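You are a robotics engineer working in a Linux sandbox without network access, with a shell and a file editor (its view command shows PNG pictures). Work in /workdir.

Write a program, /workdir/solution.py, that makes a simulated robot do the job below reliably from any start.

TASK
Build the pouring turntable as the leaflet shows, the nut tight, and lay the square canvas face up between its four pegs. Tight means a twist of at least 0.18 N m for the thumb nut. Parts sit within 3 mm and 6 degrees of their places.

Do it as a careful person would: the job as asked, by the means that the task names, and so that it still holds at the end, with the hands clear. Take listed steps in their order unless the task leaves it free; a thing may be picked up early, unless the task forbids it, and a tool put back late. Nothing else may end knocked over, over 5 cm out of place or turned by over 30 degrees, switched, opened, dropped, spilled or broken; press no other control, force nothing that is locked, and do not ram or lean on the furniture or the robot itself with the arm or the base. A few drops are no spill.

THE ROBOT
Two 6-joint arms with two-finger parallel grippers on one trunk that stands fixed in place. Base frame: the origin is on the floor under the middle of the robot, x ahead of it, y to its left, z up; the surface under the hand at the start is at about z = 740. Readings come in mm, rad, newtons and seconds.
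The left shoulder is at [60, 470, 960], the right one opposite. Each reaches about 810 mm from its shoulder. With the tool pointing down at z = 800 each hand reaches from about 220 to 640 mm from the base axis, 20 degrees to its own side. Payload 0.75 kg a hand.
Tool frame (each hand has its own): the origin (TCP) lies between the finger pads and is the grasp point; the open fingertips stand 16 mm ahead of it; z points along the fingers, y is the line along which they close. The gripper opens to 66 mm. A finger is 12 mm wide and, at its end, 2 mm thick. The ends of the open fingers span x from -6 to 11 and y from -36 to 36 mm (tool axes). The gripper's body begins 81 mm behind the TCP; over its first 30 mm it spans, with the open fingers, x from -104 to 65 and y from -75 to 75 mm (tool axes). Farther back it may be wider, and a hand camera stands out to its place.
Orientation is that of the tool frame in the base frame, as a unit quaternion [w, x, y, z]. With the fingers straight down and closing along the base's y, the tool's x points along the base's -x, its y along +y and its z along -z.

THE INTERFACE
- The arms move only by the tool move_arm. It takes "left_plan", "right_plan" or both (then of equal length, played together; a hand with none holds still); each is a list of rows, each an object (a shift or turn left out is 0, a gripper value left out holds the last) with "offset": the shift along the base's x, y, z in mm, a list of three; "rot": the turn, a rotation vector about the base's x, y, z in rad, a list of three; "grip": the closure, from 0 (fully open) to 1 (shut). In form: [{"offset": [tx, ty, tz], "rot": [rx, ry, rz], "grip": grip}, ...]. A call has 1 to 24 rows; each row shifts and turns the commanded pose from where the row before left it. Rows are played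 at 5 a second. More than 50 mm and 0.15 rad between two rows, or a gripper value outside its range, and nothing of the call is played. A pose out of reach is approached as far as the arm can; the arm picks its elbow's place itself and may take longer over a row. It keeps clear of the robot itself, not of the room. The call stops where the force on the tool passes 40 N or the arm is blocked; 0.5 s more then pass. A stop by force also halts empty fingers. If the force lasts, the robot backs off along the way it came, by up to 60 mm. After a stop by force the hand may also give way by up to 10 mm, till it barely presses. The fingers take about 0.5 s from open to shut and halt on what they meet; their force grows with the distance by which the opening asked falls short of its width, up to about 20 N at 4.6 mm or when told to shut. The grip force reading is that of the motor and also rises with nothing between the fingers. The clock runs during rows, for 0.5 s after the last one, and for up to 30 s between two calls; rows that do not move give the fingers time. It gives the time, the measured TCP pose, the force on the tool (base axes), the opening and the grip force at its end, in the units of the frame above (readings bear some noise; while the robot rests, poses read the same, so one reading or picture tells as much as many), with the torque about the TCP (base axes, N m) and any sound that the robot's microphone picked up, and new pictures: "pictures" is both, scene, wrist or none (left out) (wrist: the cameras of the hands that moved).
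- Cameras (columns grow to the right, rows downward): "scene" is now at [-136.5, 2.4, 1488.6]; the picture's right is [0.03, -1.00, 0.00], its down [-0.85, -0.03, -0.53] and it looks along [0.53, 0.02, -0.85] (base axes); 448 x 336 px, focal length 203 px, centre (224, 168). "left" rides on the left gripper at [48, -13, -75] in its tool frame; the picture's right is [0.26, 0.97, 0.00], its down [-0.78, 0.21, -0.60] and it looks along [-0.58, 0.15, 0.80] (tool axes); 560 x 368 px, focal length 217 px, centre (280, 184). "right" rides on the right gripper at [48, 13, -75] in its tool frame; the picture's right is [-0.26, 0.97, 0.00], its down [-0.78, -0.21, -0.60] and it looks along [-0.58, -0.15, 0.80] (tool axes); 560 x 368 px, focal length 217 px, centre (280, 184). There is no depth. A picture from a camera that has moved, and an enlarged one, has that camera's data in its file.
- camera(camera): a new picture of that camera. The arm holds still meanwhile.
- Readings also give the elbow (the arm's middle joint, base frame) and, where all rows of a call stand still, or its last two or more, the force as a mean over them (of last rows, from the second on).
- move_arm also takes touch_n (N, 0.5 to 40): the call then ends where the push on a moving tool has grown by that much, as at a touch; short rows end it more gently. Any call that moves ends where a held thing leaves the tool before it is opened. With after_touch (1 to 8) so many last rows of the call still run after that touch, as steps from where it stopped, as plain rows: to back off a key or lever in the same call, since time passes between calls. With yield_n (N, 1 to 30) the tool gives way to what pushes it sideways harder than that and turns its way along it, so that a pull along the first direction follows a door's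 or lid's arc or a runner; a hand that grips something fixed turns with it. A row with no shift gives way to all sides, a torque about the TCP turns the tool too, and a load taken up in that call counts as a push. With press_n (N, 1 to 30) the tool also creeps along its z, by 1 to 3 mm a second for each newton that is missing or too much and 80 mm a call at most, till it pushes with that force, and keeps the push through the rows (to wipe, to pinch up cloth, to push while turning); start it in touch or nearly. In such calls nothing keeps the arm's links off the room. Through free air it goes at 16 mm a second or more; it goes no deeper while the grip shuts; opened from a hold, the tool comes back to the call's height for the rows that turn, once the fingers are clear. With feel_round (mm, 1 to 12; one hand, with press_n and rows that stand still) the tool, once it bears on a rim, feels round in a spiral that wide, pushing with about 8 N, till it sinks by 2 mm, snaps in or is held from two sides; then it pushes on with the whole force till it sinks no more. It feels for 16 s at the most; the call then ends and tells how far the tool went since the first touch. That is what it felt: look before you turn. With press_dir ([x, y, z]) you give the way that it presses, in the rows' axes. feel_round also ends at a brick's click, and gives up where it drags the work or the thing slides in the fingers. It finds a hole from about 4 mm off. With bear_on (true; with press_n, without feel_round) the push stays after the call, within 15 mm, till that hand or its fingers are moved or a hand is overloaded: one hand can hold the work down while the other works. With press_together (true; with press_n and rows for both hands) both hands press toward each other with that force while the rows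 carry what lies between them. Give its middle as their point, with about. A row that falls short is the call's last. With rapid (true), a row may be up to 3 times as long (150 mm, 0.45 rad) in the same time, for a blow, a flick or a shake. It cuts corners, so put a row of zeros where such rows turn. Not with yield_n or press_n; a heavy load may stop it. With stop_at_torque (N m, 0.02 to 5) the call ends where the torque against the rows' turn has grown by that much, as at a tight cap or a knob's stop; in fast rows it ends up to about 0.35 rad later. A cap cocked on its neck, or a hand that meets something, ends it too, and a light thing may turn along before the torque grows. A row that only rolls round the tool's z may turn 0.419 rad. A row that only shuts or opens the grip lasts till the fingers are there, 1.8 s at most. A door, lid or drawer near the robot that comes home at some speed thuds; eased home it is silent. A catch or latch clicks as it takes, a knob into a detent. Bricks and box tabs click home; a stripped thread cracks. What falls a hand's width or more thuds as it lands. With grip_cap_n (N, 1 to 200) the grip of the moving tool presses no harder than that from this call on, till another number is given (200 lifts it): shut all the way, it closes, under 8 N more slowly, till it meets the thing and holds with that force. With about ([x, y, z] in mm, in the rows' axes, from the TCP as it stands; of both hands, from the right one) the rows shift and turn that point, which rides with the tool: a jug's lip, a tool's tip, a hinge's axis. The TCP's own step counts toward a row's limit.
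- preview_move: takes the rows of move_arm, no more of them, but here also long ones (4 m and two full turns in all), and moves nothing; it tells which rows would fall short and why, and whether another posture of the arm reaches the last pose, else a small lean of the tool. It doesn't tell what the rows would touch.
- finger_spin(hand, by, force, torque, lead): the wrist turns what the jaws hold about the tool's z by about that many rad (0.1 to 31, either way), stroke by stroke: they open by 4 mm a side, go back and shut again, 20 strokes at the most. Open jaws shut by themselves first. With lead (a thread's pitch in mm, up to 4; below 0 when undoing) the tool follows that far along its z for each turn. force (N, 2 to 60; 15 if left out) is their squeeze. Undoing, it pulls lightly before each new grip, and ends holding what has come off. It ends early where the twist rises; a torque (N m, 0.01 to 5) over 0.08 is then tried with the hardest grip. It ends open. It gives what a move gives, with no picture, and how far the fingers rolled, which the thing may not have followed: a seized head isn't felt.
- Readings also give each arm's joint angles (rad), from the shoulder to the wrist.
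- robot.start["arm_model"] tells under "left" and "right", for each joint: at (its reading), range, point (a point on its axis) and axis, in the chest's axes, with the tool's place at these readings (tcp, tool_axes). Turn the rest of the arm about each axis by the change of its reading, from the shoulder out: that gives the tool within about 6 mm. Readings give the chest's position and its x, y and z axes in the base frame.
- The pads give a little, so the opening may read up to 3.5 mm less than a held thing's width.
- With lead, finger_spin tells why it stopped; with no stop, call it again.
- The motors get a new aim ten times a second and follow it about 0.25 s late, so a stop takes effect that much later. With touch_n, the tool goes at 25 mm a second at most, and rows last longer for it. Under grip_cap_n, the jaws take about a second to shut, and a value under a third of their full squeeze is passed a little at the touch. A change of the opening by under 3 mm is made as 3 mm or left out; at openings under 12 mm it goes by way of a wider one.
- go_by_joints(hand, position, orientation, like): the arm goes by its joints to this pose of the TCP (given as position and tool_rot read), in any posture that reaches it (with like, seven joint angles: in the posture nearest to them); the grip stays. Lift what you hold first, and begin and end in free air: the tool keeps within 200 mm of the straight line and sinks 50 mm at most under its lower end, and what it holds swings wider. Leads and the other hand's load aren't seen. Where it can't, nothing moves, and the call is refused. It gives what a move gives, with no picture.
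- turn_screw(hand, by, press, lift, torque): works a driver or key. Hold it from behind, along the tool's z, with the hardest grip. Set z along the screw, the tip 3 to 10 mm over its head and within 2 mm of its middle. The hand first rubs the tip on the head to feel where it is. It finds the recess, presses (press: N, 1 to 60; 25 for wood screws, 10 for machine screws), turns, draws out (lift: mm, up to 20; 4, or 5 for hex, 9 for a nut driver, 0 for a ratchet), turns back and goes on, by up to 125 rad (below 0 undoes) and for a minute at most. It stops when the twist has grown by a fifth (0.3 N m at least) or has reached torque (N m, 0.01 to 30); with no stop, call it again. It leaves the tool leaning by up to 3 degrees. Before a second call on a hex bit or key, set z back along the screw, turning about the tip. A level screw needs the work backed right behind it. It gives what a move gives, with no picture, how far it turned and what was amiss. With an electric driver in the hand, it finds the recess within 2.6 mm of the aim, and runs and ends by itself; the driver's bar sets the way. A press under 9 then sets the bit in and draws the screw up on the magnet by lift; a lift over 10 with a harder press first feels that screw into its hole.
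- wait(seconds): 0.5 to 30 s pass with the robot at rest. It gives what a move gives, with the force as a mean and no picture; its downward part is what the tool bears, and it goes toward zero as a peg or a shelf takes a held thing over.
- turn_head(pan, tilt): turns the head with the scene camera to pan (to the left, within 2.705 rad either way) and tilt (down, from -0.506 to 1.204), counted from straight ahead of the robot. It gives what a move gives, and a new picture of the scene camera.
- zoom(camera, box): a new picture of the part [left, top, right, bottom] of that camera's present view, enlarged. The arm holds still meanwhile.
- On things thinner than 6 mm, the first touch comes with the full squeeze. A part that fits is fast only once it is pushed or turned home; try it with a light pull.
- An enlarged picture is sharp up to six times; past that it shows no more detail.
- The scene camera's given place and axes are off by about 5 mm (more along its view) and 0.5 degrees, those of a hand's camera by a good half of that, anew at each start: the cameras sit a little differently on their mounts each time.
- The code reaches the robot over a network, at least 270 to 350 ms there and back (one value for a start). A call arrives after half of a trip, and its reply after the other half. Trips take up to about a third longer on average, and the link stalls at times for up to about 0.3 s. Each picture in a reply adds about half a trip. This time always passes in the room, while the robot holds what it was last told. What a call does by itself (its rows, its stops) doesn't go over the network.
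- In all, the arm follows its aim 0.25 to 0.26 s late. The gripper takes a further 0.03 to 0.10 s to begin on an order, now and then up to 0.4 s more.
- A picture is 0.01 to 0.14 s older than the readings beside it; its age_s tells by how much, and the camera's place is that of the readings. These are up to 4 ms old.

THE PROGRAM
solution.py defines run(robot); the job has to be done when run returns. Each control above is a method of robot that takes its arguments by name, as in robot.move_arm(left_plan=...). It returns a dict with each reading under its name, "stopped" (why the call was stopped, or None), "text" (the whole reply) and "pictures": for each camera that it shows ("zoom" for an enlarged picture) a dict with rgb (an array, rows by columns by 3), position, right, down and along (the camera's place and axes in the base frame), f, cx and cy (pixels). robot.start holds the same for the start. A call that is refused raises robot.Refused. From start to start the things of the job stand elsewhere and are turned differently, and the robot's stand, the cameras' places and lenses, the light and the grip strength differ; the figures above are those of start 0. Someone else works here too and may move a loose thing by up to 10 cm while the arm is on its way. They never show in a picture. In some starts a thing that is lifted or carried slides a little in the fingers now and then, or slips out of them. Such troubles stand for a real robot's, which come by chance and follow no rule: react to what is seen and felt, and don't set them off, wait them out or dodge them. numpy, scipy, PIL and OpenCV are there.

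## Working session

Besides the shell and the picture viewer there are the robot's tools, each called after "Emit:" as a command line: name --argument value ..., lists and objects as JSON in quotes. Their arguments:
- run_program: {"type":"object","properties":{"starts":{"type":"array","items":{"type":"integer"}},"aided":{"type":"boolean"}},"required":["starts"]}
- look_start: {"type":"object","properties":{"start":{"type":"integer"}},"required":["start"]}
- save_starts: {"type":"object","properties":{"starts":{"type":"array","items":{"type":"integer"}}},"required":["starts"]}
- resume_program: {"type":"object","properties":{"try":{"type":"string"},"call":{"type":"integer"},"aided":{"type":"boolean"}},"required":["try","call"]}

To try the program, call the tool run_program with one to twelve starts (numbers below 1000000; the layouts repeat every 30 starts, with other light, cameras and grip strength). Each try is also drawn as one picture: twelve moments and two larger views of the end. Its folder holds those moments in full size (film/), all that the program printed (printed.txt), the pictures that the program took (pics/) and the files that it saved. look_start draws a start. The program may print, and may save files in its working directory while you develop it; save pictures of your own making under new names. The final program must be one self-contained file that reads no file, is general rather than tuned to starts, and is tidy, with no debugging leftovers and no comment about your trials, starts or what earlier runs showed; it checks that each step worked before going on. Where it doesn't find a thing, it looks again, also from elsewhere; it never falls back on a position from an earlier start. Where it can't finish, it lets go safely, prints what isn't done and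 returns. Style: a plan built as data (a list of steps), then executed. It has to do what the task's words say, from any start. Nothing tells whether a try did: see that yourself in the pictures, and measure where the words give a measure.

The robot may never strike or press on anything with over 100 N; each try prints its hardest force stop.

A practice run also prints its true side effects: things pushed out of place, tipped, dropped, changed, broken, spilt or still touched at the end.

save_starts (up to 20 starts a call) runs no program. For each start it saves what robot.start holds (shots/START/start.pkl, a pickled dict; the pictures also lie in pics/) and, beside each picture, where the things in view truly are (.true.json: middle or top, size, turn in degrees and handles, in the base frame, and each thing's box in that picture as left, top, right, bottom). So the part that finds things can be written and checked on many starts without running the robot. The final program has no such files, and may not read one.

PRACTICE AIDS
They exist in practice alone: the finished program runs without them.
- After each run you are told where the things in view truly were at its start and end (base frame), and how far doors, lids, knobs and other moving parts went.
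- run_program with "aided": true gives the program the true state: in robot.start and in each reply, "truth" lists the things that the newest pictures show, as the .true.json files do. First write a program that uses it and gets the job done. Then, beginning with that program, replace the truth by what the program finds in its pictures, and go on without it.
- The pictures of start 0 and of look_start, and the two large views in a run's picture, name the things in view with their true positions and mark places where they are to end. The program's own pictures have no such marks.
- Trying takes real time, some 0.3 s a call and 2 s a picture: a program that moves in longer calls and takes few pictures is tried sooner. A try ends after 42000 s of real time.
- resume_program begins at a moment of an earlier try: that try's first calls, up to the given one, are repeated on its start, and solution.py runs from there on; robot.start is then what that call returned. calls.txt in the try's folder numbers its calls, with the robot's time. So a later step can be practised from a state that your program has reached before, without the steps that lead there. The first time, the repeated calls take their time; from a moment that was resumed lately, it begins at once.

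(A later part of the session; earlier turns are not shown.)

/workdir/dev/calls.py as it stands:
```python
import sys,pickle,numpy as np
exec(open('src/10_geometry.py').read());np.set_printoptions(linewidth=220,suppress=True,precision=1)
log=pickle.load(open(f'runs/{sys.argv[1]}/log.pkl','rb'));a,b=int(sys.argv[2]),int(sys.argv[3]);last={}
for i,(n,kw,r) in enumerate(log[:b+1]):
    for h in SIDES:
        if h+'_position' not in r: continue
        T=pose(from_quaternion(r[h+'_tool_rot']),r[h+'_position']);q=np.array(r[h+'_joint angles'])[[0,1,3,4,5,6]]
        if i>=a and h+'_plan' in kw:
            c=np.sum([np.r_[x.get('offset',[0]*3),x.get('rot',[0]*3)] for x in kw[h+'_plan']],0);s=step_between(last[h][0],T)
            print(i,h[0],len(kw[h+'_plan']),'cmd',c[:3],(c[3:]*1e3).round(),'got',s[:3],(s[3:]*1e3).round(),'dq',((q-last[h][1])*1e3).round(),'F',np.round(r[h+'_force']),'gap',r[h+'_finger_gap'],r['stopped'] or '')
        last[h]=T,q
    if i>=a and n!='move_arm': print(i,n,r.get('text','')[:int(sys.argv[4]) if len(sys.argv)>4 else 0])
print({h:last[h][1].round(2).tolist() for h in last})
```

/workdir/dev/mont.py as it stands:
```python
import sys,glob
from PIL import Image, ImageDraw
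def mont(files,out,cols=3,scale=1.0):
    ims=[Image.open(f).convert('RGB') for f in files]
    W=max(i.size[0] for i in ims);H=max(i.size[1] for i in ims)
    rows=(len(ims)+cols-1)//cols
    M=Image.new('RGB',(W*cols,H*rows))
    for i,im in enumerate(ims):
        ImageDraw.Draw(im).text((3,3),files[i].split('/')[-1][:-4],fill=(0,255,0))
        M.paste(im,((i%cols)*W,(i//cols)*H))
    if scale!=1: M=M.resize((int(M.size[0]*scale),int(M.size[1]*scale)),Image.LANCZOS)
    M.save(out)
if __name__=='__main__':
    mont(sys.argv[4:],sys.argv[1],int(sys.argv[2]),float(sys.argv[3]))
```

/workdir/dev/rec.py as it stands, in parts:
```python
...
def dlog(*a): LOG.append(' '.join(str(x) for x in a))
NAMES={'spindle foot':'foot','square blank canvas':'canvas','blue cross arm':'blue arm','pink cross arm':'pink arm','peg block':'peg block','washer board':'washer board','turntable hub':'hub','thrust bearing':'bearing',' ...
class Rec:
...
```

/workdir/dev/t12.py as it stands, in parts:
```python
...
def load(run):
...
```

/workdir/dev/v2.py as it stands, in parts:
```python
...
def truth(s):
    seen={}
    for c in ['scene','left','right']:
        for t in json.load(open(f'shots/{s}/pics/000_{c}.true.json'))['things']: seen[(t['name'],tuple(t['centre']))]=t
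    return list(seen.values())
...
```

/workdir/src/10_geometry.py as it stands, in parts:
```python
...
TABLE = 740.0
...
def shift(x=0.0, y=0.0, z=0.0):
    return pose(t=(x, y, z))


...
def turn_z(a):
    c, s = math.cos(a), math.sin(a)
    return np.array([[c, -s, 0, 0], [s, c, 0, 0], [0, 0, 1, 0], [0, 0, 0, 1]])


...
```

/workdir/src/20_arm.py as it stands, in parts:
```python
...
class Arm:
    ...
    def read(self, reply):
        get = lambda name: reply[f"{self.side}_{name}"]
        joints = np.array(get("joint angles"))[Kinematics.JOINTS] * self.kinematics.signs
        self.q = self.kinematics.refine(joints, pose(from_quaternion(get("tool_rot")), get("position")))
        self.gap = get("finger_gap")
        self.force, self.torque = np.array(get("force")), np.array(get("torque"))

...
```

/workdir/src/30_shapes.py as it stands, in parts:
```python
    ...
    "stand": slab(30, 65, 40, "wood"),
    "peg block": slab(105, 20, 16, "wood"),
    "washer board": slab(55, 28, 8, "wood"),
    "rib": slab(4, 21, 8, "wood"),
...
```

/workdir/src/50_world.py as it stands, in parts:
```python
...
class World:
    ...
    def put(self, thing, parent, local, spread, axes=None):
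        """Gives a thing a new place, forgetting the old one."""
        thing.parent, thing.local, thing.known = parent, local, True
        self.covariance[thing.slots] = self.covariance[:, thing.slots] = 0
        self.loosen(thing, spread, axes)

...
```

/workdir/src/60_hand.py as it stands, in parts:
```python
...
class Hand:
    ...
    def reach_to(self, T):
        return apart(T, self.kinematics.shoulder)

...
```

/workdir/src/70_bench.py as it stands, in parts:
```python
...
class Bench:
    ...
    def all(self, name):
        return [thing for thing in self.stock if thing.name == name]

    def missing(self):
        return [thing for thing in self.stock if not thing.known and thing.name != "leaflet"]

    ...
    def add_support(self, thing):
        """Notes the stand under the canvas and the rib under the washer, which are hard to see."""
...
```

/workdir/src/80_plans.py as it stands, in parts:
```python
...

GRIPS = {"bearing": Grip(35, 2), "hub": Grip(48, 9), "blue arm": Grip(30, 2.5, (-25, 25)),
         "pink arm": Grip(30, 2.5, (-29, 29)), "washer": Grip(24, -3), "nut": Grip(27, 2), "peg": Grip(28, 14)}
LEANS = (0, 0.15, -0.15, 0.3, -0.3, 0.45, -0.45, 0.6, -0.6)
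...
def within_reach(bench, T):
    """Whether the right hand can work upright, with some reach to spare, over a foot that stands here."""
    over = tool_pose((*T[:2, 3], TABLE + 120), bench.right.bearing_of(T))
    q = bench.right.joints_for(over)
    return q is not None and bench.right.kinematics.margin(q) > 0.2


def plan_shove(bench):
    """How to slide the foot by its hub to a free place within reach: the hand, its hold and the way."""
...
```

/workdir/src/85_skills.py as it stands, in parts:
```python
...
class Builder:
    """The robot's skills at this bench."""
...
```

```bash
cd /workdir; for r in 022_start1 022_start13; do grep -E "FEEL|STOP|proud|Error|Trouble" runs/$r/log.txt | cut -c1-470; done
```

```text
FEEL bearing (1.2, 0) 4 3 [-0.6 -0.8 31.3] -> [ 1.   0.5 -3.5] seen [ 0.3  0.1 -0.5] slip [ -0.82  -0.82   3.14 -25.53  30.04  -0.81] F [-1.4 -2.7  9.8] t 19.9 None | clock: 122.7 left_position: [323.1, 452.6, 988.7] left_tool_rot: [-0.028, -0.001, 0.999, -0.026] left_force: [1.0, -0.5, -1.0] left_mean force: [0.77, -0.23, -0.32] left_torque: [-0.02, -0.06, 0.08] left_finger_gap: 14.9 left_grip_force: 0.0 left_joint angles:
FEEL bearing (0, -1.5) 4 3 [-0.1 -2.2 35.3] -> [-0.2 -0.2 -0.9] seen [ 0.   0.2 -0.5] slip [  0.05   0.03   0.4  -10.4   16.13  -1.29] F [1.1 2.1 8.6] t 20.2 None | clock: 154.2 left_position: [322.9, 452.5, 988.7] left_tool_rot: [-0.028, 0.0, 0.999, -0.026] left_force: [0.8, -0.8, 0.1] left_mean force: [0.31, -0.12, -0.11] left_torque: [-0.04, -0.02, 0.03] left_finger_gap: 14.9 left_grip_force: 0.1 left_joint angles: [0.
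#77 STOPPED stopped in row 1 (right hand): it sank and bears again, or is held from two sides; the commanded pose is now the measured one
FEEL bearing (-2, 1) 4 3 [-2.3  0.7 34.5] -> [ 0.7 -0.  -0.4] seen [-0.1  0.1 -0.1] slip [ 0.03  0.01  0.1   7.5  -7.16  0.02] F [ 1.   3.  -0.7] t 15.2 stopped in row 1 (right hand): it sank and bears again, or is held from two sides; the commanded pose is now the measured one | clock: 182.7 left_position: [322.9, 452.5, 988.8] left_tool_rot: [-0.028, 0.0, 0.999, -0.026] left_force: [0.2, -0.2, 0.7] left_mean force: [0.13, -0.13, -0.06] left_torque: [0.02, 0.03, 0.
#88 STOPPED stopped in row 1 (right hand): it sank and bears again, or is held from two sides; the commanded pose is now the measured one
FEEL bearing (0, 1.5) 2 2 [ 0.1  1.4 33.2] -> [0.6 0.1 0.1] seen [0.4 0.7 0. ] slip [-0.01 -0.03 -0.    0.21 -0.13 -0.05] F [1.9 2.  2.8] t 10.7 stopped in row 1 (right hand): it sank and bears again, or is held from two sides; the commanded pose is now the measured one | clock: 204.1 left_position: [322.9, 452.5, 988.8] left_tool_rot: [-0.028, 0.001, 0.999, -0.026] left_force: [-0.2, 0.4, -0.2] left_mean force: [-0.07, -0.01, -0.03] left_torque: [0.01, -0.03, 0.02]
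FEEL bearing (1.5, 0) 3 0 [ 1.6 -0.  32.6] -> [ 2.5  1.1 31.6] seen [ 2.   1.6 31.5] slip [ 0.02 -0.   -0.03 -0.54  0.59 -0.  ] F [-3.  -5.9 10.8] t 3.2 None | clock: 220.8 left_position: [322.9, 452.5, 988.8] left_tool_rot: [-0.028, 0.001, 0.999, -0.026] left_force: [-1.0, 0.4, 0.2] left_mean force: [0.11, -0.21, 0.08] left_torque: [0.02, 0.01, 0.0] left_finger_gap: 14.9 left_grip_force: 0.1 left_joint angles: [0.02
FEEL bearing (0, 1.2) 3 0 [-0.6  1.5 34.8] -> [ 1.3  4.  32. ] seen [ 1.3  4.7 32. ] slip [ 0.03  0.01 -0.01  0.15 -0.06 -0.02] F [ 0.  -1.   6.1] t 3.3 None | clock: 234.1 left_position: [322.9, 452.5, 988.8] left_tool_rot: [-0.028, 0.001, 0.999, -0.026] left_force: [0.5, 0.6, -0.1] left_mean force: [0.07, 0.1, -0.09] left_torque: [0.0, -0.02, 0.05] left_finger_gap: 14.9 left_grip_force: 0.0 left_joint angles: [0.02
FEEL bearing (0, 0) 4 3 [ 0.5 -0.2 34.1] -> [-0.1 -0.2 -1.4] seen [-0.2  0.5 -0.6] slip [ 0.08  0.08  0.6  -8.61  9.22 -0.25] F [2.4 2.2 9.9] t 19.9 None | clock: 267.4 left_position: [322.9, 452.5, 988.8] left_tool_rot: [-0.027, 0.001, 0.999, -0.026] left_force: [-0.1, -0.2, 0.4] left_mean force: [0.07, -0.05, 0.02] left_torque: [0.0, 0.0, 0.02] left_finger_gap: 14.9 left_grip_force: 0.1 left_joint angles: [0.02
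   proud -0.29
#154 STOPPED stopped in row 1 (left hand): it sank and bears again, or is held from two sides; the commanded pose is now the measured one
FEEL hub (1.2, 0) 4 3 [ 1.4  0.2 21.8] -> [ 1.7 -2.2  9.6] seen [ 0.9 -0.7  9. ] slip [-0.93  0.23 -0.53  6.68 23.14 -0.01] F [ 1.7 -2.5  2.2] t 5.5 stopped in row 1 (left hand): it sank and bears again, or is held from two sides; the commanded pose is now the measured one | clock: 313.4 left_position: [344.1, -25.5, 817.4] left_tool_rot: [0.125, 0.489, 0.859, -0.078] left_force: [1.7, -2.5, 2.2] left_mean force: [1.29, -2.61, 3.91] left_torque: [-0.25, 0.0, 0.0] le
#167 STOPPED stopped in row 1 (left hand): it sank and bears again, or is held from two sides; the commanded pose is now the measured one
FEEL hub (0, -1.5) 4 3 [-0.2 -0.3 23.4] -> [ 1.4 -1.9 11.1] seen [ 0.6 -1.  10.7] slip [-0.56  0.15 -0.26  4.05 13.55 -0.04] F [ 1.5 -1.6  3.3] t 3.7 stopped in row 1 (left hand): it sank and bears again, or is held from two sides; the commanded pose is now the measured one | clock: 329.8 left_position: [344.5, -25.8, 819.6] left_tool_rot: [0.125, 0.488, 0.86, -0.086] left_force: [1.5, -1.6, 3.3] left_mean force: [-1.33, 1.32, 5.19] left_torque: [-0.25, 0.02, -0.02]
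#180 STOPPED stopped in row 1 (left hand): it sank and bears again, or is held from two sides; the commanded pose is now the measured one
FEEL hub (-2, 1) 4 3 [-2.6  1.5 22.2] -> [ 0.6 -1.3  8.3] seen [ 0.2 -0.8  8.1] slip [-0.02  0.01  0.1   1.33  4.02 -0.06] F [ 2.4 -2.1  1. ] t 5.2 stopped in row 1 (left hand): it sank and bears again, or is held from two sides; the commanded pose is now the measured one | clock: 347.6 left_position: [344.0, -25.0, 816.6] left_tool_rot: [0.139, 0.488, 0.857, -0.09] left_force: [2.4, -2.1, 1.0] left_mean force: [1.31, -0.08, 5.45] left_torque: [0.01, 0.17, -0.02] le
#193 STOPPED stopped in row 1 (left hand): it sank and bears again, or is held from two sides; the commanded pose is now the measured one
FEEL hub (0, 1.5) 2 2 [ 0.2  2.  23.2] -> [ 0.9 -1.1 -1.5] seen [ 0.7 -0.7 -1. ] slip [ 0.18 -0.05  0.55  1.88  8.94  0.03] F [-0.9  1.3  0.5] t 20.6 stopped in row 1 (left hand): it sank and bears again, or is held from two sides; the commanded pose is now the measured one | clock: 380.7 left_position: [344.0, -24.6, 806.3] left_tool_rot: [0.144, 0.497, 0.85, -0.093] left_force: [-0.9, 1.3, 0.5] left_mean force: [-1.25, 0.72, 4.95] left_torque: [-0.09, 0.02, -0.02]
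FEEL hub (1.5, 0) 3 0 [ 1.8  0.5 23.1] -> [ 1.1 -1.7 19. ] seen [ 0.5 -0.6 18.8] slip [-0.38  0.1   0.04  4.31 16.93  0.  ] F [0.4 1.  4.9] t 3.3 None | clock: 396.6 left_position: [344.2, -24.9, 825.9] left_tool_rot: [0.151, 0.488, 0.855, -0.088] left_force: [0.4, 1.0, 4.9] left_mean force: [-0.25, 0.83, 5.57] left_torque: [0.01, 0.05, -0.06] left_finger_gap: 47.3 left_grip_force: 22.0 left_joint angles: [1.0
FEEL hub (0, 1.2) 3 0 [-0.7  2.5 21.5] -> [ 0.7 -1.1 -0.2] seen [ 0.4 -0.4 -0.5] slip [-0.12  0.03  0.02  1.08  5.    0.  ] F [-2.9  2.9 10.3] t 3.3 None | clock: 413.1 left_position: [344.4, -24.2, 806.5] left_tool_rot: [0.154, 0.482, 0.856, -0.103] left_force: [-2.9, 2.9, 10.3] left_mean force: [-2.26, 2.42, 3.47] left_torque: [0.3, 0.13, 0.05] left_finger_gap: 47.3 left_grip_force: 22.2 left_joint angles: [1.0
FEEL hub (0, 0) 4 3 [-0.1  0.8 22.4] -> [-0.1  0.2 -1.1] seen [-0.2  0.3 -0.9] slip [-0.01  0.    0.36  0.67  3.06  0.02] F [ 2.2 -7.1  4.2] t 19.3 None | clock: 446.1 left_position: [343.5, -22.9, 805.4] left_tool_rot: [0.156, 0.491, 0.851, -0.101] left_force: [2.2, -7.1, 4.2] left_mean force: [0.78, -0.56, 6.42] left_torque: [0.1, 0.1, 0.03] left_finger_gap: 47.3 left_grip_force: 22.0 left_joint angles: [1.042
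   proud -1.18
#53 STOPPED stopped in row 1 (left hand): it sank and bears again, or is held from two sides; the commanded pose is now the measured one
FEEL bearing (1.2, 0) 4 3 [-0.1  2.1 32.4] -> [-0.4  1.4 -0.1] seen [ 0.5 -0.1  0.1] slip [-0.01  0.06  0.1   4.92  0.19  0.  ] F [-2.6  2.   0.1] t 6.1 stopped in row 1 (left hand): it sank and bears again, or is held from two sides; the commanded pose is now the measured one | clock: 115.0 left_position: [462.6, 104.6, 787.5] left_tool_rot: [0.005, 0.987, -0.144, 0.075] left_force: [-2.6, 2.0, 0.1] left_mean force: [-1.79, 0.78, 5.33] left_torque: [-0.05, -0.15, -
FEEL bearing (0, -1.5) 4 3 [-0.5 -1.1 32.5] -> [-1.8 -2.4 32. ] seen [-1.1 -4.1 32.2] slip [-0.   -0.    0.05  1.99  0.36  0.  ] F [ 7.2 -7.3  5.4] t 17.6 None | clock: 143.8 left_position: [460.9, 101.1, 819.5] left_tool_rot: [0.014, 0.986, -0.142, 0.086] left_force: [7.2, -7.3, 5.4] left_mean force: [0.71, -0.16, 6.38] left_torque: [0.08, 0.04, 0.07] left_finger_gap: 31.7 left_grip_force: 33.1 left_joint angles: [0.7
#80 STOPPED stopped in row 1 (left hand): it sank and bears again, or is held from two sides; the commanded pose is now the measured one
FEEL bearing (-2, 1) 4 3 [-1.7  0.4 34. ] -> [-0.5  1.4 -0. ] seen [ 0.3 -0.2  0.3] slip [-0.    0.04  0.08  3.28 -0.22  0.01] F [-3.6  2.8  0.6] t 6.1 stopped in row 1 (left hand): it sank and bears again, or is held from two sides; the commanded pose is now the measured one | clock: 164.0 left_position: [462.7, 104.6, 787.6] left_tool_rot: [0.005, 0.988, -0.133, 0.071] left_force: [-3.6, 2.8, 0.6] left_mean force: [-1.04, 1.21, 4.79] left_torque: [-0.08, -0.14, -0
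#92 STOPPED stopped in row 1 (left hand): it sank and bears again, or is held from two sides; the commanded pose is now the measured one
FEEL bearing (0, 1.5) 2 2 [ 0.1  1.6 35. ] -> [-1.2  1.2 -0. ] seen [-0.1 -0.3  0.2] slip [ 0.   -0.03 -0.03  1.67 -0.15  0.  ] F [-1.6  2.2 -0.6] t 8.1 stopped in row 1 (left hand): it sank and bears again, or is held from two sides; the commanded pose is now the measured one | clock: 183.6 left_position: [461.6, 104.5, 787.5] left_tool_rot: [0.004, 0.986, -0.142, 0.089] left_force: [-1.6, 2.2, -0.6] left_mean force: [1.06, 0.1, 4.08] left_torque: [-0.07, -0.11, 0.
FEEL bearing (1.5, 0) 3 0 [ 1.7 -0.1 34.1] -> [ 2.6 -0.3 31.9] seen [ 3.5 -2.1 32.2] slip [ 0.   -0.06  0.02 -1.29  0.32 -0.  ] F [-2.2  2.3  6.4] t 3.2 None | clock: 196.2 left_position: [465.6, 102.8, 819.5] left_tool_rot: [0.007, 0.987, -0.139, 0.086] left_force: [-2.2, 2.3, 6.4] left_mean force: [-2.12, 1.47, 5.35] left_torque: [0.02, 0.04, -0.06] left_finger_gap: 31.7 left_grip_force: 32.7 left_joint angles: [0.
FEEL bearing (0, 1.2) 3 0 [ 0.3  0.9 35.5] -> [-0.1  0.8 30.3] seen [ 0.8 -0.6 30.7] slip [ 0.   -0.03  0.07 -0.05  0.08  0.  ] F [ 3.8 -1.2  4.5] t 3.3 None | clock: 210.4 left_position: [463.0, 103.8, 818.0] left_tool_rot: [0.003, 0.987, -0.139, 0.082] left_force: [3.8, -1.2, 4.5] left_mean force: [1.32, -0.95, 5.79] left_torque: [0.08, 0.08, -0.05] left_finger_gap: 31.7 left_grip_force: 32.5 left_joint angles: [0.
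#127 STOPPED stopped in row 1 (left hand): it sank and bears again, or is held from two sides; the commanded pose is now the measured one
FEEL bearing (0, 0) 4 3 [-0.4 -0.4 34.4] -> [-0.9  1.6 -0.3] seen [0.  0.1 0.2] slip [ 0.   -0.01  0.01  1.98 -0.34  0.01] F [-2.9  1.7 -0.4] t 9.2 stopped in row 1 (left hand): it sank and bears again, or is held from two sides; the commanded pose is now the measured one | clock: 231.4 left_position: [461.6, 105.0, 787.2] left_tool_rot: [0.011, 0.986, -0.14, 0.093] left_force: [-2.9, 1.7, -0.4] left_mean force: [2.56, -1.28, 5.26] left_torque: [-0.02, -0.1, 0.02] l
   proud 0.9
#158 STOPPED stopped in row 1 (left hand): it sank and bears again, or is held from two sides; the commanded pose is now the measured one
FEEL hub (1.2, 0) 4 3 [ 1.7 -0.5 22.7] -> [-0.3 -0.8 -0.6] seen [-0.1 -0.2 -0.5] slip [-0.13  0.35  0.02 18.03  7.87 -0.09] F [-4.   3.6  0.1] t 11.1 stopped in row 1 (left hand): it sank and bears again, or is held from two sides; the commanded pose is now the measured one | clock: 283.7 left_position: [464.6, 103.7, 806.9] left_tool_rot: [0.086, 0.386, 0.918, -0.029] left_force: [-4.0, 3.6, 0.1] left_mean force: [1.26, -1.08, 5.59] left_torque: [-0.09, -0.09, 0.01
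#171 STOPPED stopped in row 1 (left hand): it sank and bears again, or is held from two sides; the commanded pose is now the measured one
FEEL hub (0, -1.5) 4 3 [ 0.1 -1.  23.1] -> [ 0.2 -1.4 10.4] seen [ 0.4 -0.5  9.9] slip [-0.12  0.29 -0.41 12.8   5.11 -0.05] F [-2.8  2.2 -0.7] t 3.5 stopped in row 1 (left hand): it sank and bears again, or is held from two sides; the commanded pose is now the measured one | clock: 299.4 left_position: [465.6, 103.1, 817.7] left_tool_rot: [0.087, 0.39, 0.916, -0.032] left_force: [-2.8, 2.2, -0.7] left_mean force: [0.24, -1.06, 5.23] left_torque: [-0.15, -0.21, 0.0]
#185 STOPPED stopped in row 1 (left hand): it sank and bears again, or is held from two sides; the commanded pose is now the measured one
FEEL hub (-2, 1) 4 3 [-1.6  1.  25.1] -> [-0.4 -0.4 -0.1] seen [ 0.3 -0.1  0.3] slip [ 0.22 -0.34  0.22 -7.92 -5.7  -0.  ] F [-5.2  3.5 -1.8] t 17.4 stopped in row 1 (left hand): it sank and bears again, or is held from two sides; the commanded pose is now the measured one | clock: 329.9 left_position: [463.7, 105.0, 807.6] left_tool_rot: [0.118, 0.387, 0.913, -0.048] left_force: [-5.2, 3.5, -1.8] left_mean force: [1.16, -0.83, 6.14] left_torque: [-0.07, -0.09, 0.04
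#194 STOPPED stopped in row 1 (left hand): it sank and bears again, or is held from two sides; the commanded pose is now the measured one
FEEL hub (0, 1.5) 2 2 [-0.3  1.4 24.8] -> [-0.  -0.3  2.5] seen [0.4 0.1 2.6] slip [ 0.03 -0.01  0.01  0.82 -0.45 -0.02] F [-2.   2.3 -0.1] t 6.0 stopped in row 1 (left hand): it sank and bears again, or is held from two sides; the commanded pose is now the measured one | clock: 343.9 left_position: [465.0, 104.2, 810.0] left_tool_rot: [0.09, 0.388, 0.916, -0.038] left_force: [-2.0, 2.3, -0.1] left_mean force: [0.45, -1.79, 3.64] left_torque: [-0.16, -0.22, 0.0] lef
FEEL hub (1.5, 0) 3 0 [ 1.6 -0.  24.5] -> [ 3.8 -1.7 20.3] seen [ 4.3 -1.3 20.1] slip [-0.04  0.07 -0.03 -1.82 -1.52  0.05] F [-1.6 -0.1  3.9] t 3.3 None | clock: 358.2 left_position: [467.9, 103.6, 827.6] left_tool_rot: [0.108, 0.388, 0.914, -0.044] left_force: [-1.6, -0.1, 3.9] left_mean force: [-0.85, 0.25, 5.04] left_torque: [-0.1, -0.1, 0.04] left_finger_gap: 45.0 left_grip_force: 29.7 left_joint angles: [0.
FEEL hub (0, 1.2) 3 0 [ 0.5  1.8 23.3] -> [ 2.4  0.7 20. ] seen [ 2.6  1.2 20.2] slip [-0.04  0.08  0.04  6.63  3.71 -0.11] F [-0.9  0.1  4.7] t 3.2 None | clock: 374.2 left_position: [467.2, 105.5, 827.5] left_tool_rot: [0.095, 0.39, 0.915, -0.038] left_force: [-0.9, 0.1, 4.7] left_mean force: [-0.07, 0.35, 5.1] left_torque: [-0.05, -0.03, -0.02] left_finger_gap: 45.0 left_grip_force: 29.2 left_joint angles: [0.
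FEEL hub (0, 0) 4 3 [-0.2  1.5 20.9] -> [-0.1 -0.5 -1. ] seen [ 0.3  0.1 -0.8] slip [-0.03  0.07  0.22 13.06  7.58 -0.22] F [-6.1 -1.3  5.2] t 19.4 None | clock: 406.4 left_position: [464.9, 104.6, 806.4] left_tool_rot: [0.093, 0.393, 0.913, -0.049] left_force: [-6.1, -1.3, 5.2] left_mean force: [-0.98, -2.35, 6.35] left_torque: [-0.15, -0.15, 0.08] left_finger_gap: 45.0 left_grip_force: 29.2 left_joint angles: 
   proud 1.89
```

```bash
cd /workdir; tail -5 runs/022_start13/log.txt | cut -c1-300; python3 dev/calls.py 022_start13 228 240; ls runs/022_start13 | tail -8; ls runs/022_start13/ov* | tail -4 | xargs python3 dev/mont.py /tmp/m.png 2 1.0
```

```text
#225 pic44 left: *foot 0.72/0.2(-1.6,-1.9,0.4), *hub 0.55/0.7(-2.1,-0.9,-0.4)
#235 pic45 left: foot 0.71/1.1(-1.6,-1.9,0.4), *hub 0.50/1.8(-1.8,-1.8,-0.9)
FEEL hub (0, 0) 4 3 [-0.2  1.5 20.9] -> [-0.1 -0.5 -1. ] seen [ 0.3  0.1 -0.8] slip [-0.03  0.07  0.22 13.06  7.58 -0.22] F [-6.1 -1.3  5.2] t 19.4 None | clock: 406.4 left_position: [464.9, 104.6, 806.4] left_tool_rot: [0.093, 0.393, 0.913, -0.049] left_force: [-6.1, -1.3, 5.2] left_mean force: [-0
#238 pic46 left: foot 0.68/0.5(-1.6,-1.9,0.4), *hub 0.47/3.4(-2.4,-1.8,-0.2)
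   proud 1.89
228 l 1 cmd [-0.4  1.4 -4.3] [7. 2. 1.] got [ 0.1  0.8 -2.2] [ 2. -5.  1.] dq [ 0.  0.  7. -2. -9.  0.] F [ 3. -4.  1.] gap 45.0 
229 l 1 cmd [-0.5  0.7 -4. ] [4. 2. 0.] got [ 0.2  1.  -0.2] [ 2. -1. -4.] dq [ 0.  0.  0. -5.  0.  0.] F [1. 0. 2.] gap 45.0 
230 l 1 cmd [-0.6 -0.1 -3.7] [-1.  3. -1.] got [ 0.1  0.2 -2.7] [-2. -4.  0.] dq [  0.   2.   9.  -2. -12.   0.] F [2. 0. 2.] gap 45.0 
231 l 1 cmd [-0.7 -0.3 -1.6] [-2.  4. -1.] got [-0.3  0.1 -0.7] [0. 0. 0.] dq [ 0.  0.  2.  0. -4.  0.] F [ 1. -0.  2.] gap 45.0 
232 l 1 cmd [-0.5 -0.4 -0.9] [-2.  2. -1.] got [-1.8 -1.6 -0.8] [-8. 12.  0.] dq [ 0.  2.  0. 16.  0. -6.] F [ 1. -1.  2.] gap 45.0 
233 l 1 cmd [ 1.1  1.  -0.3] [ 5. -5.  2.] got [ 0.8  2.7 -3.5] [16. -2.  4.] dq [  0.   5.   2. -16.   2.  10.] F [-2.  2.  1.] gap 45.0 
234 l 1 cmd [0 0 0] [0. 0. 0.] got [  0.4  -1.8 -21.9] [ -7.  16. -13.] dq [ -5.  46.  -6.  26. -33. -31.] F [-6. -1.  5.] gap 45.0 
235 camera 
236 l 2 cmd [0 0 0] [0. 0. 0.] got [-0.9  0.8  0.2] [ 3.  6. -1.] dq [0. 0. 0. 2. 9. 0.] F [-5.  3.  1.] gap 60.1 
237 l 5 cmd [ 3.  -2.4 43.5] [ -9. -11.   1.] got [-0.5 13.3  6.5] [42. 32.  2.] dq [-16. -11. -12. -12.  73.  -7.] F [  1.  -4. -16.] gap 60.5 
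238 camera 
{'left': [0.7, 0.7, 1.35, 0.04, 0.94, -0.13], 'right': [0.07, -0.25, 2.09, 0.03, 1.31, 0.06]}
ov042.jpg
ov043.jpg
ov044.jpg
ov045.jpg
ov046.jpg
pics
printed.txt
solution.py
```

View /tmp/m.png

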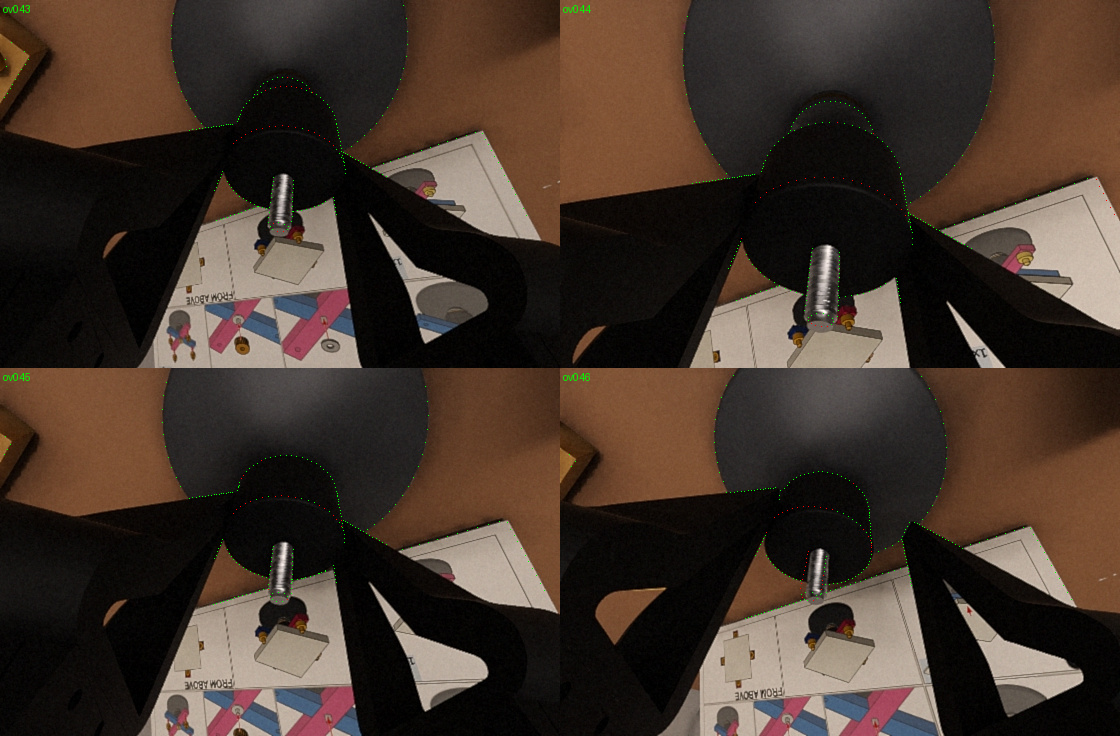

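View /workdir/runs/022_start13/film.png

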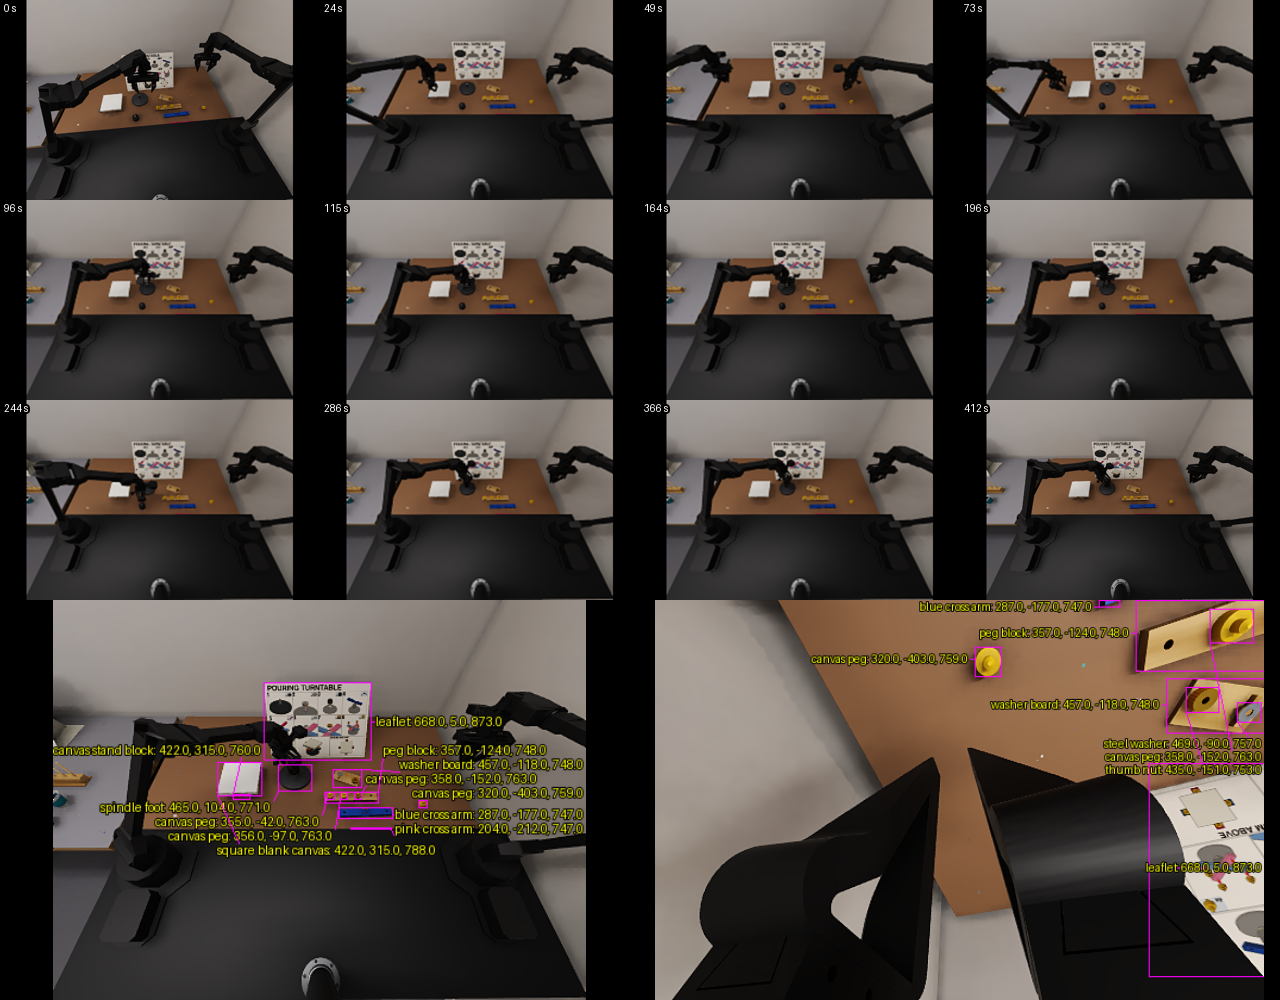

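```bash
cd /workdir; python3 - <<'EOF'
import pickle,numpy as np
log=pickle.load(open('runs/022_start13/log.pkl','rb'))
for i in (233,234,236,237):
    n,kw,r=log[i];print(i,{k:v for k,v in kw.items() if k!='left_plan'},[ (np.round(x.get('offset',0),1).tolist(),np.round(x.get('rot',0),3).tolist()) for x in kw['left_plan']]);print('   ',' '.join(l for l in r['text'].split('\n') if not l.startswith(('right','chest','head')))[:900])
EOF
```

```text
233 {} [([1.1, 1.0, -0.3], [0.005, -0.005, 0.002])]
    clock: 387.0 left_position: [464.5, 106.4, 828.3] left_tool_rot: [0.099, 0.388, 0.915, -0.042] left_force: [-1.8, 2.3, 1.0] left_torque: [-0.12, -0.08, -0.05] left_finger_gap: 45.0 left_grip_force: 29.4 left_joint angles: [0.726, 0.67, 0.0, 1.367, 0.021, 0.89, -0.089] left_elbow: [234.0, 315.1, 1157.8] left joints allow a turn about the tool's z of: [2.967, -3.142]
234 {'press_n': 4, 'press_dir': [0, 0, -1], 'feel_round': 3} [(0, 0)]
    clock: 406.4 left_position: [464.9, 104.6, 806.4] left_tool_rot: [0.093, 0.393, 0.913, -0.049] left_force: [-6.1, -1.3, 5.2] left_mean force: [-0.98, -2.35, 6.35] left_torque: [-0.15, -0.15, 0.08] left_finger_gap: 45.0 left_grip_force: 29.2 left_joint angles: [0.721, 0.716, 0.0, 1.361, 0.047, 0.857, -0.12] left_elbow: [242.0, 310.1, 1146.9] left joints allow a turn about the tool's z of: [2.793, -3.142] the left tool went since the first touch: [0.2, 0.2, 0.0]
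236 {} [(0, 0), (0, 0)]
    clock: 409.0 left_position: [464.0, 105.4, 806.6] left_tool_rot: [0.09, 0.394, 0.914, -0.049] left_force: [-4.7, 2.6, 0.6] left_mean force: [-4.32, 3.56, -0.08] left_torque: [-0.05, -0.07, 0.04] left_finger_gap: 60.1 left_grip_force: 0.0 left_joint angles: [0.721, 0.716, 0.0, 1.361, 0.049, 0.866, -0.12] left_elbow: [242.0, 310.1, 1146.9] left joints allow a turn about the tool's z of: [2.967, -3.142]
237 {} [([1.1, -1.0, 8.0], [-0.003, -0.003, 0.0]), ([1.0, -0.9, 8.0], [-0.003, -0.003, 0.0]), ([1.0, -0.8, 8.0], [-0.003, -0.003, 0.0]), ([0.0, 0.0, 9.7], [0.0, -0.0, 0.0]), ([-0.1, 0.2, 9.8], [0.0, -0.0, 0.0])]
    clock: 410.9 left_position: [463.5, 118.7, 813.1] left_tool_rot: [0.067, 0.394, 0.916, -0.036] left_force: [1.0, -4.2, -15.6] left_torque: [0.08, -0.2, -0.01] left_finger_gap: 60.5 left_grip_force: 0.9 left_joint angles: [0.705, 0.705, 0.0, 1.349, 0.037, 0.939, -0.127] left_elbow: [243.0, 315.1, 1149.8] left joints allow a turn about the tool's z of: [2.793, -3.142]
```

```bash
cd /workdir; python3 - <<'EOF'
import pickle,subprocess
for run in ('022_start1','022_start13'):
    log=pickle.load(open(f'runs/{run}/log.pkl','rb'))
    out=subprocess.run(['python3','dev/calls.py',run,'0','400'],capture_output=True,text=True).stdout.split('\n')
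    L={int(l.split()[0]):l for l in out if l and l[0].isdigit()}
    for i,(n,kw,r) in enumerate(log):
        if 'press_n' in kw and not r['stopped']:
            for j in range(i,i+4):
                if j in L and 'cmd' in L[j] and (j==i or j<=i+2 or 'cmd [0 0 0]' in L[j-1]): print(L[j][:170])
            print()
EOF
```

```text
53 r 1 cmd [0 0 0] [0. 0. 0.] got [  0.8   0.9 -34.8] [ 38. -23.  -0.] dq [  -2.   68.   42.   26. -155.  -26.] F [-1. -3. 10.] gap 34.1 
55 r 7 cmd [ 1.7  2.1 58.2] [ 18. -12.  -1.] got [-3.3 -6.2 32.9] [-29.  18.   5.] dq [ -2. -82.  -2. -10. 119.   3.] F [ 2.  3. -6.] gap 31.7 

64 r 1 cmd [0 0 0] [0. 0. 0.] got [ -0.9   1.8 -36.3] [ 42. -23.   1.] dq [   4.   73.   43.    9. -165.   -6.] F [1. 2. 9.] gap 31.7 
66 r 6 cmd [-0.1 -1.  46.8] [-0. -1. -2.] got [-3.4 -6.4 26.7] [-32.  16.   3.] dq [  0. -70.  -1. -13. 110.   9.] F [ 8. 13. -8.] gap 31.7 

101 r 12 cmd [0 0 0] [0. 0. 0.] got [ 0.7  1.1 -1. ] [ 5. -4.  1.] dq [  0.   3.   0.  -1. -13.   2.] F [-3. -6. 11.] gap 31.7 
103 r 3 cmd [ 1.5  2.2 26.1] [ 19. -12.  -1.] got [-0.4 -1.   6.4] [0. 0. 0.] dq [  0. -16.   0.  -4.  18.   5.] F [ 1.  1. -6.] gap 31.7 

112 r 12 cmd [0 0 0] [0. 0. 0.] got [ 1.7  2.3 -2.9] [15. -7. -5.] dq [  0.   9.   0.   1. -27.   2.] F [ 0. -1.  6.] gap 31.7 
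114 r 2 cmd [ 2.7  4.1 18.7] [12. -8. -0.] got [-0.6 -2.7 -0.3] [-23.   6.   7.] dq [ -2.  -2.  -7. -10.  32.   1.] F [-0.  2. -5.] gap 31.7 

126 r 1 cmd [0 0 0] [0. 0. 0.] got [ -1.1   0.  -35.6] [ 24. -12.   0.] dq [   2.   73.   33.   16. -135.  -14.] F [ 2.  2. 10.] gap 31.7 
128 r 2 cmd [0 0 0] [0. 0. 0.] got [-2.6 -2.8 -4.6] [-9.  8.  6.] dq [  0.   7.   7.  17.   2. -19.] F [1. 2. 7.] gap 46.8 
129 r 6 cmd [-0.  -0.8 51.2] [ 1. -2. -2.] got [-5.2 -8.2 33.1] [-34.  23.   2.] dq [ -2. -93.   4. -14. 128.  12.] F [ 2.  3. -4.] gap 46.6 

206 l 12 cmd [0 0 0] [0. 0. 0.] got [-0.7 -2.1 -4.1] [-5. -2. -3.] dq [  2.   7.   3.   0. -16.   0.] F [0. 1. 5.] gap 47.3 
208 l 2 cmd [ 1.9 -3.7 22.5] [-14.  -8.  -1.] got [-1.8  2.   1.7] [20.  9. -2.] dq [  2.   0. -12.  -2.  35.   2.] F [ 1. -1. -5.] gap 47.3 

220 l 12 cmd [0 0 0] [0. 0. 0.] got [  1.6  -3.4 -21.8] [-13.  -7.  -4.] dq [  0.  42.   9.   6. -67.  -7.] F [-3.  3. 10.] gap 47.3 
222 l 4 cmd [ 1.7 -3.5 40.2] [-13.  -6.  -2.] got [-0.8  0.4 15.4] [11.  7. -1.] dq [  0. -23. -19.   0.  56.   1.] F [ 1. -4. -7.] gap 47.3 

234 l 1 cmd [0 0 0] [0. 0. 0.] got [  0.4  -0.5 -23.5] [-12.   5. -10.] dq [ -5.  39.  16.  22. -63. -28.] F [ 2. -7.  4.] gap 47.3 
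236 l 2 cmd [0 0 0] [0. 0. 0.] got [0.1 0.1 0.1] [ 0. -5. -1.] dq [ 0.  0.  1. -1. -2.  0.] F [ 0. -1.  1.] gap 60.2 
237 l 5 cmd [ 1.6 -3.5 43.7] [-13.  -6.  -2.] got [ 2.   6.4 23.5] [28. 18.  7.] dq [ -9. -42. -19.  -2.  93.  -2.] F [ 0. -0. -6.] gap 60.2 

65 l 1 cmd [0 0 0] [0. 0. 0.] got [-1.8 -1.1 -0.5] [-12. -23.   5.] dq [  7. -15.  35. -10. -42.  18.] F [ 7. -7.  5.] gap 31.7 
67 l 2 cmd [-0.1  0.2 13.8] [ 0. -0.  0.] got [-5.2  5.4  0. ] [17. 22. -1.] dq [-2. -7.  9.  3. 26. -6.] F [ 6. -7. -2.] gap 31.7 

102 l 12 cmd [0 0 0] [0. 0. 0.] got [ 0.8 -0.2 -2.2] [-2. -2.  2.] dq [  0.   4.   4.   0. -10.   3.] F [-2.  2.  6.] gap 31.7 
104 l 3 cmd [ 2.1 -2.  25.9] [-15. -16.   0.] got [-4.3  3.9  3.7] [23. 21. -0.] dq [ 0. -5. -6.  2. 41. -5.] F [ 2. -2. -5.] gap 31.7 

114 l 12 cmd [0 0 0] [0. 0. 0.] got [-0.4 -0.2 -5.2] [2. 2. 0.] dq [  0.   9.   2.  -2. -10.   2.] F [ 4. -1.  4.] gap 31.7 
116 l 2 cmd [ 0.7 -0.6 16.4] [-2. -3.  0.] got [-1.7  2.   1. ] [7. 9. 2.] dq [ 0. -2.  0.  4. 15.  0.] F [ 2. -2. -5.] gap 31.7 

206 l 12 cmd [0 0 0] [0. 0. 0.] got [ 1.9 -1.5 -4.3] [-8. -8. -1.] dq [ -2.  10.   1.   2. -23.   0.] F [-2. -0.  4.] gap 45.0 
208 l 2 cmd [ 3.3 -2.8 19.4] [ -9. -11.   0.] got [-3.1  3.8  0.8] [23. 18. -1.] dq [ 0.  0. -8. -5. 40.  0.] F [-2.  2. -4.] gap 45.0 

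220 l 12 cmd [0 0 0] [0. 0. 0.] got [ 1.6 -0.9 -3.3] [ -8. -10.  -1.] dq [  0.   4.   7.   0. -22.   0.] F [-1.  0.  5.] gap 45.0 
222 l 2 cmd [ 0.9 -0.7 16.1] [-3. -3.  0.] got [-4.5  3.   0.7] [16. 22.  1.] dq [ 0. -2. -2.  2. 31.  0.] F [-0. -2. -4.] gap 45.0 

234 l 1 cmd [0 0 0] [0. 0. 0.] got [  0.4  -1.8 -21.9] [ -7.  16. -13.] dq [ -5.  46.  -6.  26. -33. -31.] F [-6. -1.  5.] gap 45.0 
236 l 2 cmd [0 0 0] [0. 0. 0.] got [-0.9  0.8  0.2] [ 3.  6. -1.] dq [0. 0. 0. 2. 9. 0.] F [-5.  3.  1.] gap 60.1 
237 l 5 cmd [ 3.  -2.4 43.5] [ -9. -11.   1.] got [-0.5 13.3  6.5] [42. 32.  2.] dq [-16. -11. -12. -12.  73.  -7.] F [  1.  -4. -16.] gap 60.5 
```

```bash
cd /workdir; python3 dev/t12.py 022_start1 022_start13; cat dev/t13.py
```

```text
022_start1 left 71
  j0  +: 0.36 sd 0.31 n3  -: -0.12 sd 0.20 n2   compliance 2.0 mrad/Nm resid 2.1 of 2.2
  j1  +: 0.91 sd 0.48 n12  -: -2.86 sd 1.03 n7   compliance 5.4 mrad/Nm resid 3.8 of 6.4
  j2  +: 0.56 sd 0.30 n24  -: -1.24 sd 0.14 n2   compliance 2.8 mrad/Nm resid 4.7 of 5.1
  j3  +: -0.00 sd 0.03 n15  -: -0.01 sd 0.02 n12   compliance 23.9 mrad/Nm resid 5.8 of 5.9
  j4  +: 0.11 sd 0.10 n7  -: -0.14 sd 0.08 n42   compliance 3.3 mrad/Nm resid 5.7 of 5.7
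  j5  +: 0.05 sd 0.02 n8  -: -0.05 sd 0.02 n11   compliance 7.8 mrad/Nm resid 5.6 of 5.6
022_start1 right 74
  j0  +: -0.18 sd 0.00 n1  -: -0.38 sd 0.12 n3   compliance 1.3 mrad/Nm resid 2.0 of 2.1
  j1  +: 1.17 sd 0.75 n25  -: -2.39 sd 0.18 n6   compliance 5.3 mrad/Nm resid 4.7 of 8.3
  j2  +: 0.80 sd 0.45 n6  -: -1.12 sd 0.23 n8   compliance 3.0 mrad/Nm resid 3.7 of 4.3
  j3  +: 0.01 sd 0.03 n27  -: 0.01 sd 0.03 n26   compliance 14.8 mrad/Nm resid 6.7 of 6.7
  j4  +: 0.10 sd 0.04 n16  -: -0.12 sd 0.08 n33   compliance 12.0 mrad/Nm resid 7.1 of 7.3
  j5  +: 0.01 sd 0.03 n23  -: -0.01 sd 0.03 n26   compliance 1.9 mrad/Nm resid 7.9 of 7.9
022_start13 left 145
  j0  +: 0.18 sd 0.31 n4  -: -0.36 sd 0.02 n2   compliance 0.6 mrad/Nm resid 1.6 of 1.6
  j1  +: 1.07 sd 0.61 n32  -: -2.87 sd 0.59 n13   compliance 4.8 mrad/Nm resid 4.4 of 6.7
  j2  +: 0.57 sd 0.34 n41  -: -1.20 sd 0.36 n14   compliance 4.3 mrad/Nm resid 4.7 of 5.9
  j3  +: 0.02 sd 0.04 n25  -: -0.01 sd 0.04 n33   compliance 4.3 mrad/Nm resid 3.3 of 3.3
  j4  +: 0.08 sd 0.09 n29  -: -0.12 sd 0.08 n81   compliance 15.3 mrad/Nm resid 6.4 of 6.7
  j5  +: 0.06 sd 0.03 n23  -: -0.05 sd 0.02 n11   compliance 7.8 mrad/Nm resid 3.3 of 3.3
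src=open('dev/t12.py').read();exec(src[:src.index("def load")])
log=pickle.load(open(f'runs/{sys.argv[1]}/log.pkl','rb'));h=sys.argv[2]
class Rb: start=log[0][2]
a=Arm(Rb,h)
for i,(n,kw,r) in enumerate(log[1:],1):
    if h+'_plan' not in kw: continue
    q0=a.q;a.read(r)
    if not int(sys.argv[3])<=i<=int(sys.argv[4]): continue
    J=a.kinematics.jacobian(a.q,a.kinematics.tool(a.q)[:3,3])
    c=np.sum([np.r_[x.get('offset',[0]*3),x.get('rot',[0]*3)] for x in kw[h+'_plan']],0)
    print(i,'cq',(np.linalg.solve(J,c)*1e3).round().astype(int),'dq',((a.q-q0)*1e3).round().astype(int),'tF',(-J[:3].T@a.force/1000)[:5].round(1),'tT',(-J[3:].T@a.torque).round(2))
```

```bash
cd /workdir; cat > dev/fake.py <<'EOF'
import sys,json,pickle,glob,time
for f in sorted(glob.glob('src/*.py')): exec(open(f).read())
np.set_printoptions(linewidth=200,suppress=True,precision=2)
LOG=['']
def dlog(*a): pass
NAMES={'spindle foot':'foot','square blank canvas':'canvas','blue cross arm':'blue arm','pink cross arm':'pink arm','peg block':'peg block','washer board':'washer board','turntable hub':'hub','thrust bearing':'bearing','canvas peg':'peg','steel washer':'washer','thumb nut':'nut','leaflet':'leaflet'}
def truth(s):
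    seen={}
    for c in ['scene','left','right']:
        for t in json.load(open(f'shots/{s}/pics/000_{c}.true.json'))['things']: seen[(t['name'],tuple(t['centre']))]=t
    return list(seen.values())
def fake(s):
    class Rb: start=pickle.load(open(f'shots/{s}/start.pkl','rb'))
    B=Builder(Rb);b=B.bench
    for t in truth(s):
        n=NAMES.get(t['name'])
        if not n: continue
        th=next(x for x in b.all(n) if not x.known);c=t['centre'];yaw=math.radians(t['yaw'])
        if n=='leaflet': T=shift(c[0],c[1],TABLE)@turn_z(yaw+math.pi/2)@shift(-71.5)
        else: T=shift(c[0],c[1],round(c[2]-th.shape.height/2+.3))@turn_z(yaw)
        b.world.put(th,None,T,np.zeros(6))
    for n in ('canvas','washer'):
        if b[n].known and (n=='canvas' or b['washer board'].known): b.add_support(b[n])
    return B,b
def assemble(b,upto):
    w=b.world;z=np.zeros(6)
    w.put(b['bearing'],b['foot'],shift(z=30),z);w.put(b['hub'],b['foot'],shift(z=41),z)
EOF
cat > dev/t14.py <<'EOF'
exec(open('dev/fake.py').read())
for s in range(20):
    B,b=fake(s);assemble(b,2);f=b['foot'].pose;t=time.time()
    msg=f"{s} foot {f[:2,3].round()} reach {b.right.reach_to(f):.0f} missing {[x.name for x in b.missing()]}"
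    if within_reach(b,f): print(msg,'ok');continue
    try:
        hand,hold,way=plan_shove(b);print(msg,hand.side,way,'->',f[:2,3]+way[:2],'%.1fs'%(time.time()-t))
    except Trouble as e: print(msg,e)
EOF
python3 dev/t14.py
```

```text
0 foot [435.  88.] reach 672 missing ['pink arm'] left [-40. -88.   0.] -> [395.   0.] 0.2s
1 foot [344. -26.] reach 527 missing [] ok
2 foot [515.  95.] reach 725 missing [] left [-220.  -35.    0.] -> [295.  60.] 0.2s
3 foot [507.   0.] reach 649 missing [] right [-172.   40.    0.] -> [335.  40.] 0.2s
4 foot [299.  42.] reach 565 missing ['pink arm'] ok
5 foot [354.  31.] reach 581 missing ['pink arm'] ok
6 foot [361.  11.] reach 567 missing ['pink arm'] ok
7 foot [494. -16.] reach 628 missing ['nut', 'washer'] right [-79.   6.   0.] -> [415. -10.] 0.1s
8 foot [341.  27.] reach 571 missing ['pink arm'] ok
9 foot [462.  21.] reach 635 missing [] left [-127.   19.    0.] -> [335.  40.] 0.2s
10 foot [516.   2.] reach 656 missing [] left [-121.   -2.    0.] -> [395.   0.] 0.2s
11 foot [436.  18.] reach 616 missing [] left [-41. -18.   0.] -> [395.   0.] 0.2s
12 foot [400.  47.] reach 619 missing ['washer'] left [-65.  -7.   0.] -> [335.  40.] 0.2s
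13 foot [465. 104.] reach 702 missing [] left [-170.  -44.    0.] -> [295.  60.] 0.2s
14 foot [441.  53.] reach 647 missing ['pink arm'] left [-86. -23.   0.] -> [355.  30.] 0.2s
15 foot [392.  30.] reach 600 missing ['nut'] left [-57.  10.   0.] -> [335.  40.] 0.2s
16 foot [438.  41.] reach 636 missing ['washer'] left [-123.    9.    0.] -> [315.  50.] 0.2s
17 foot [327.  -8.] reach 534 missing [] ok
18 foot [371.  11.] reach 573 missing [] ok
19 foot [501.  25.] reach 663 missing ['washer'] left [-116.  -15.    0.] -> [385.  10.] 0.1s
```

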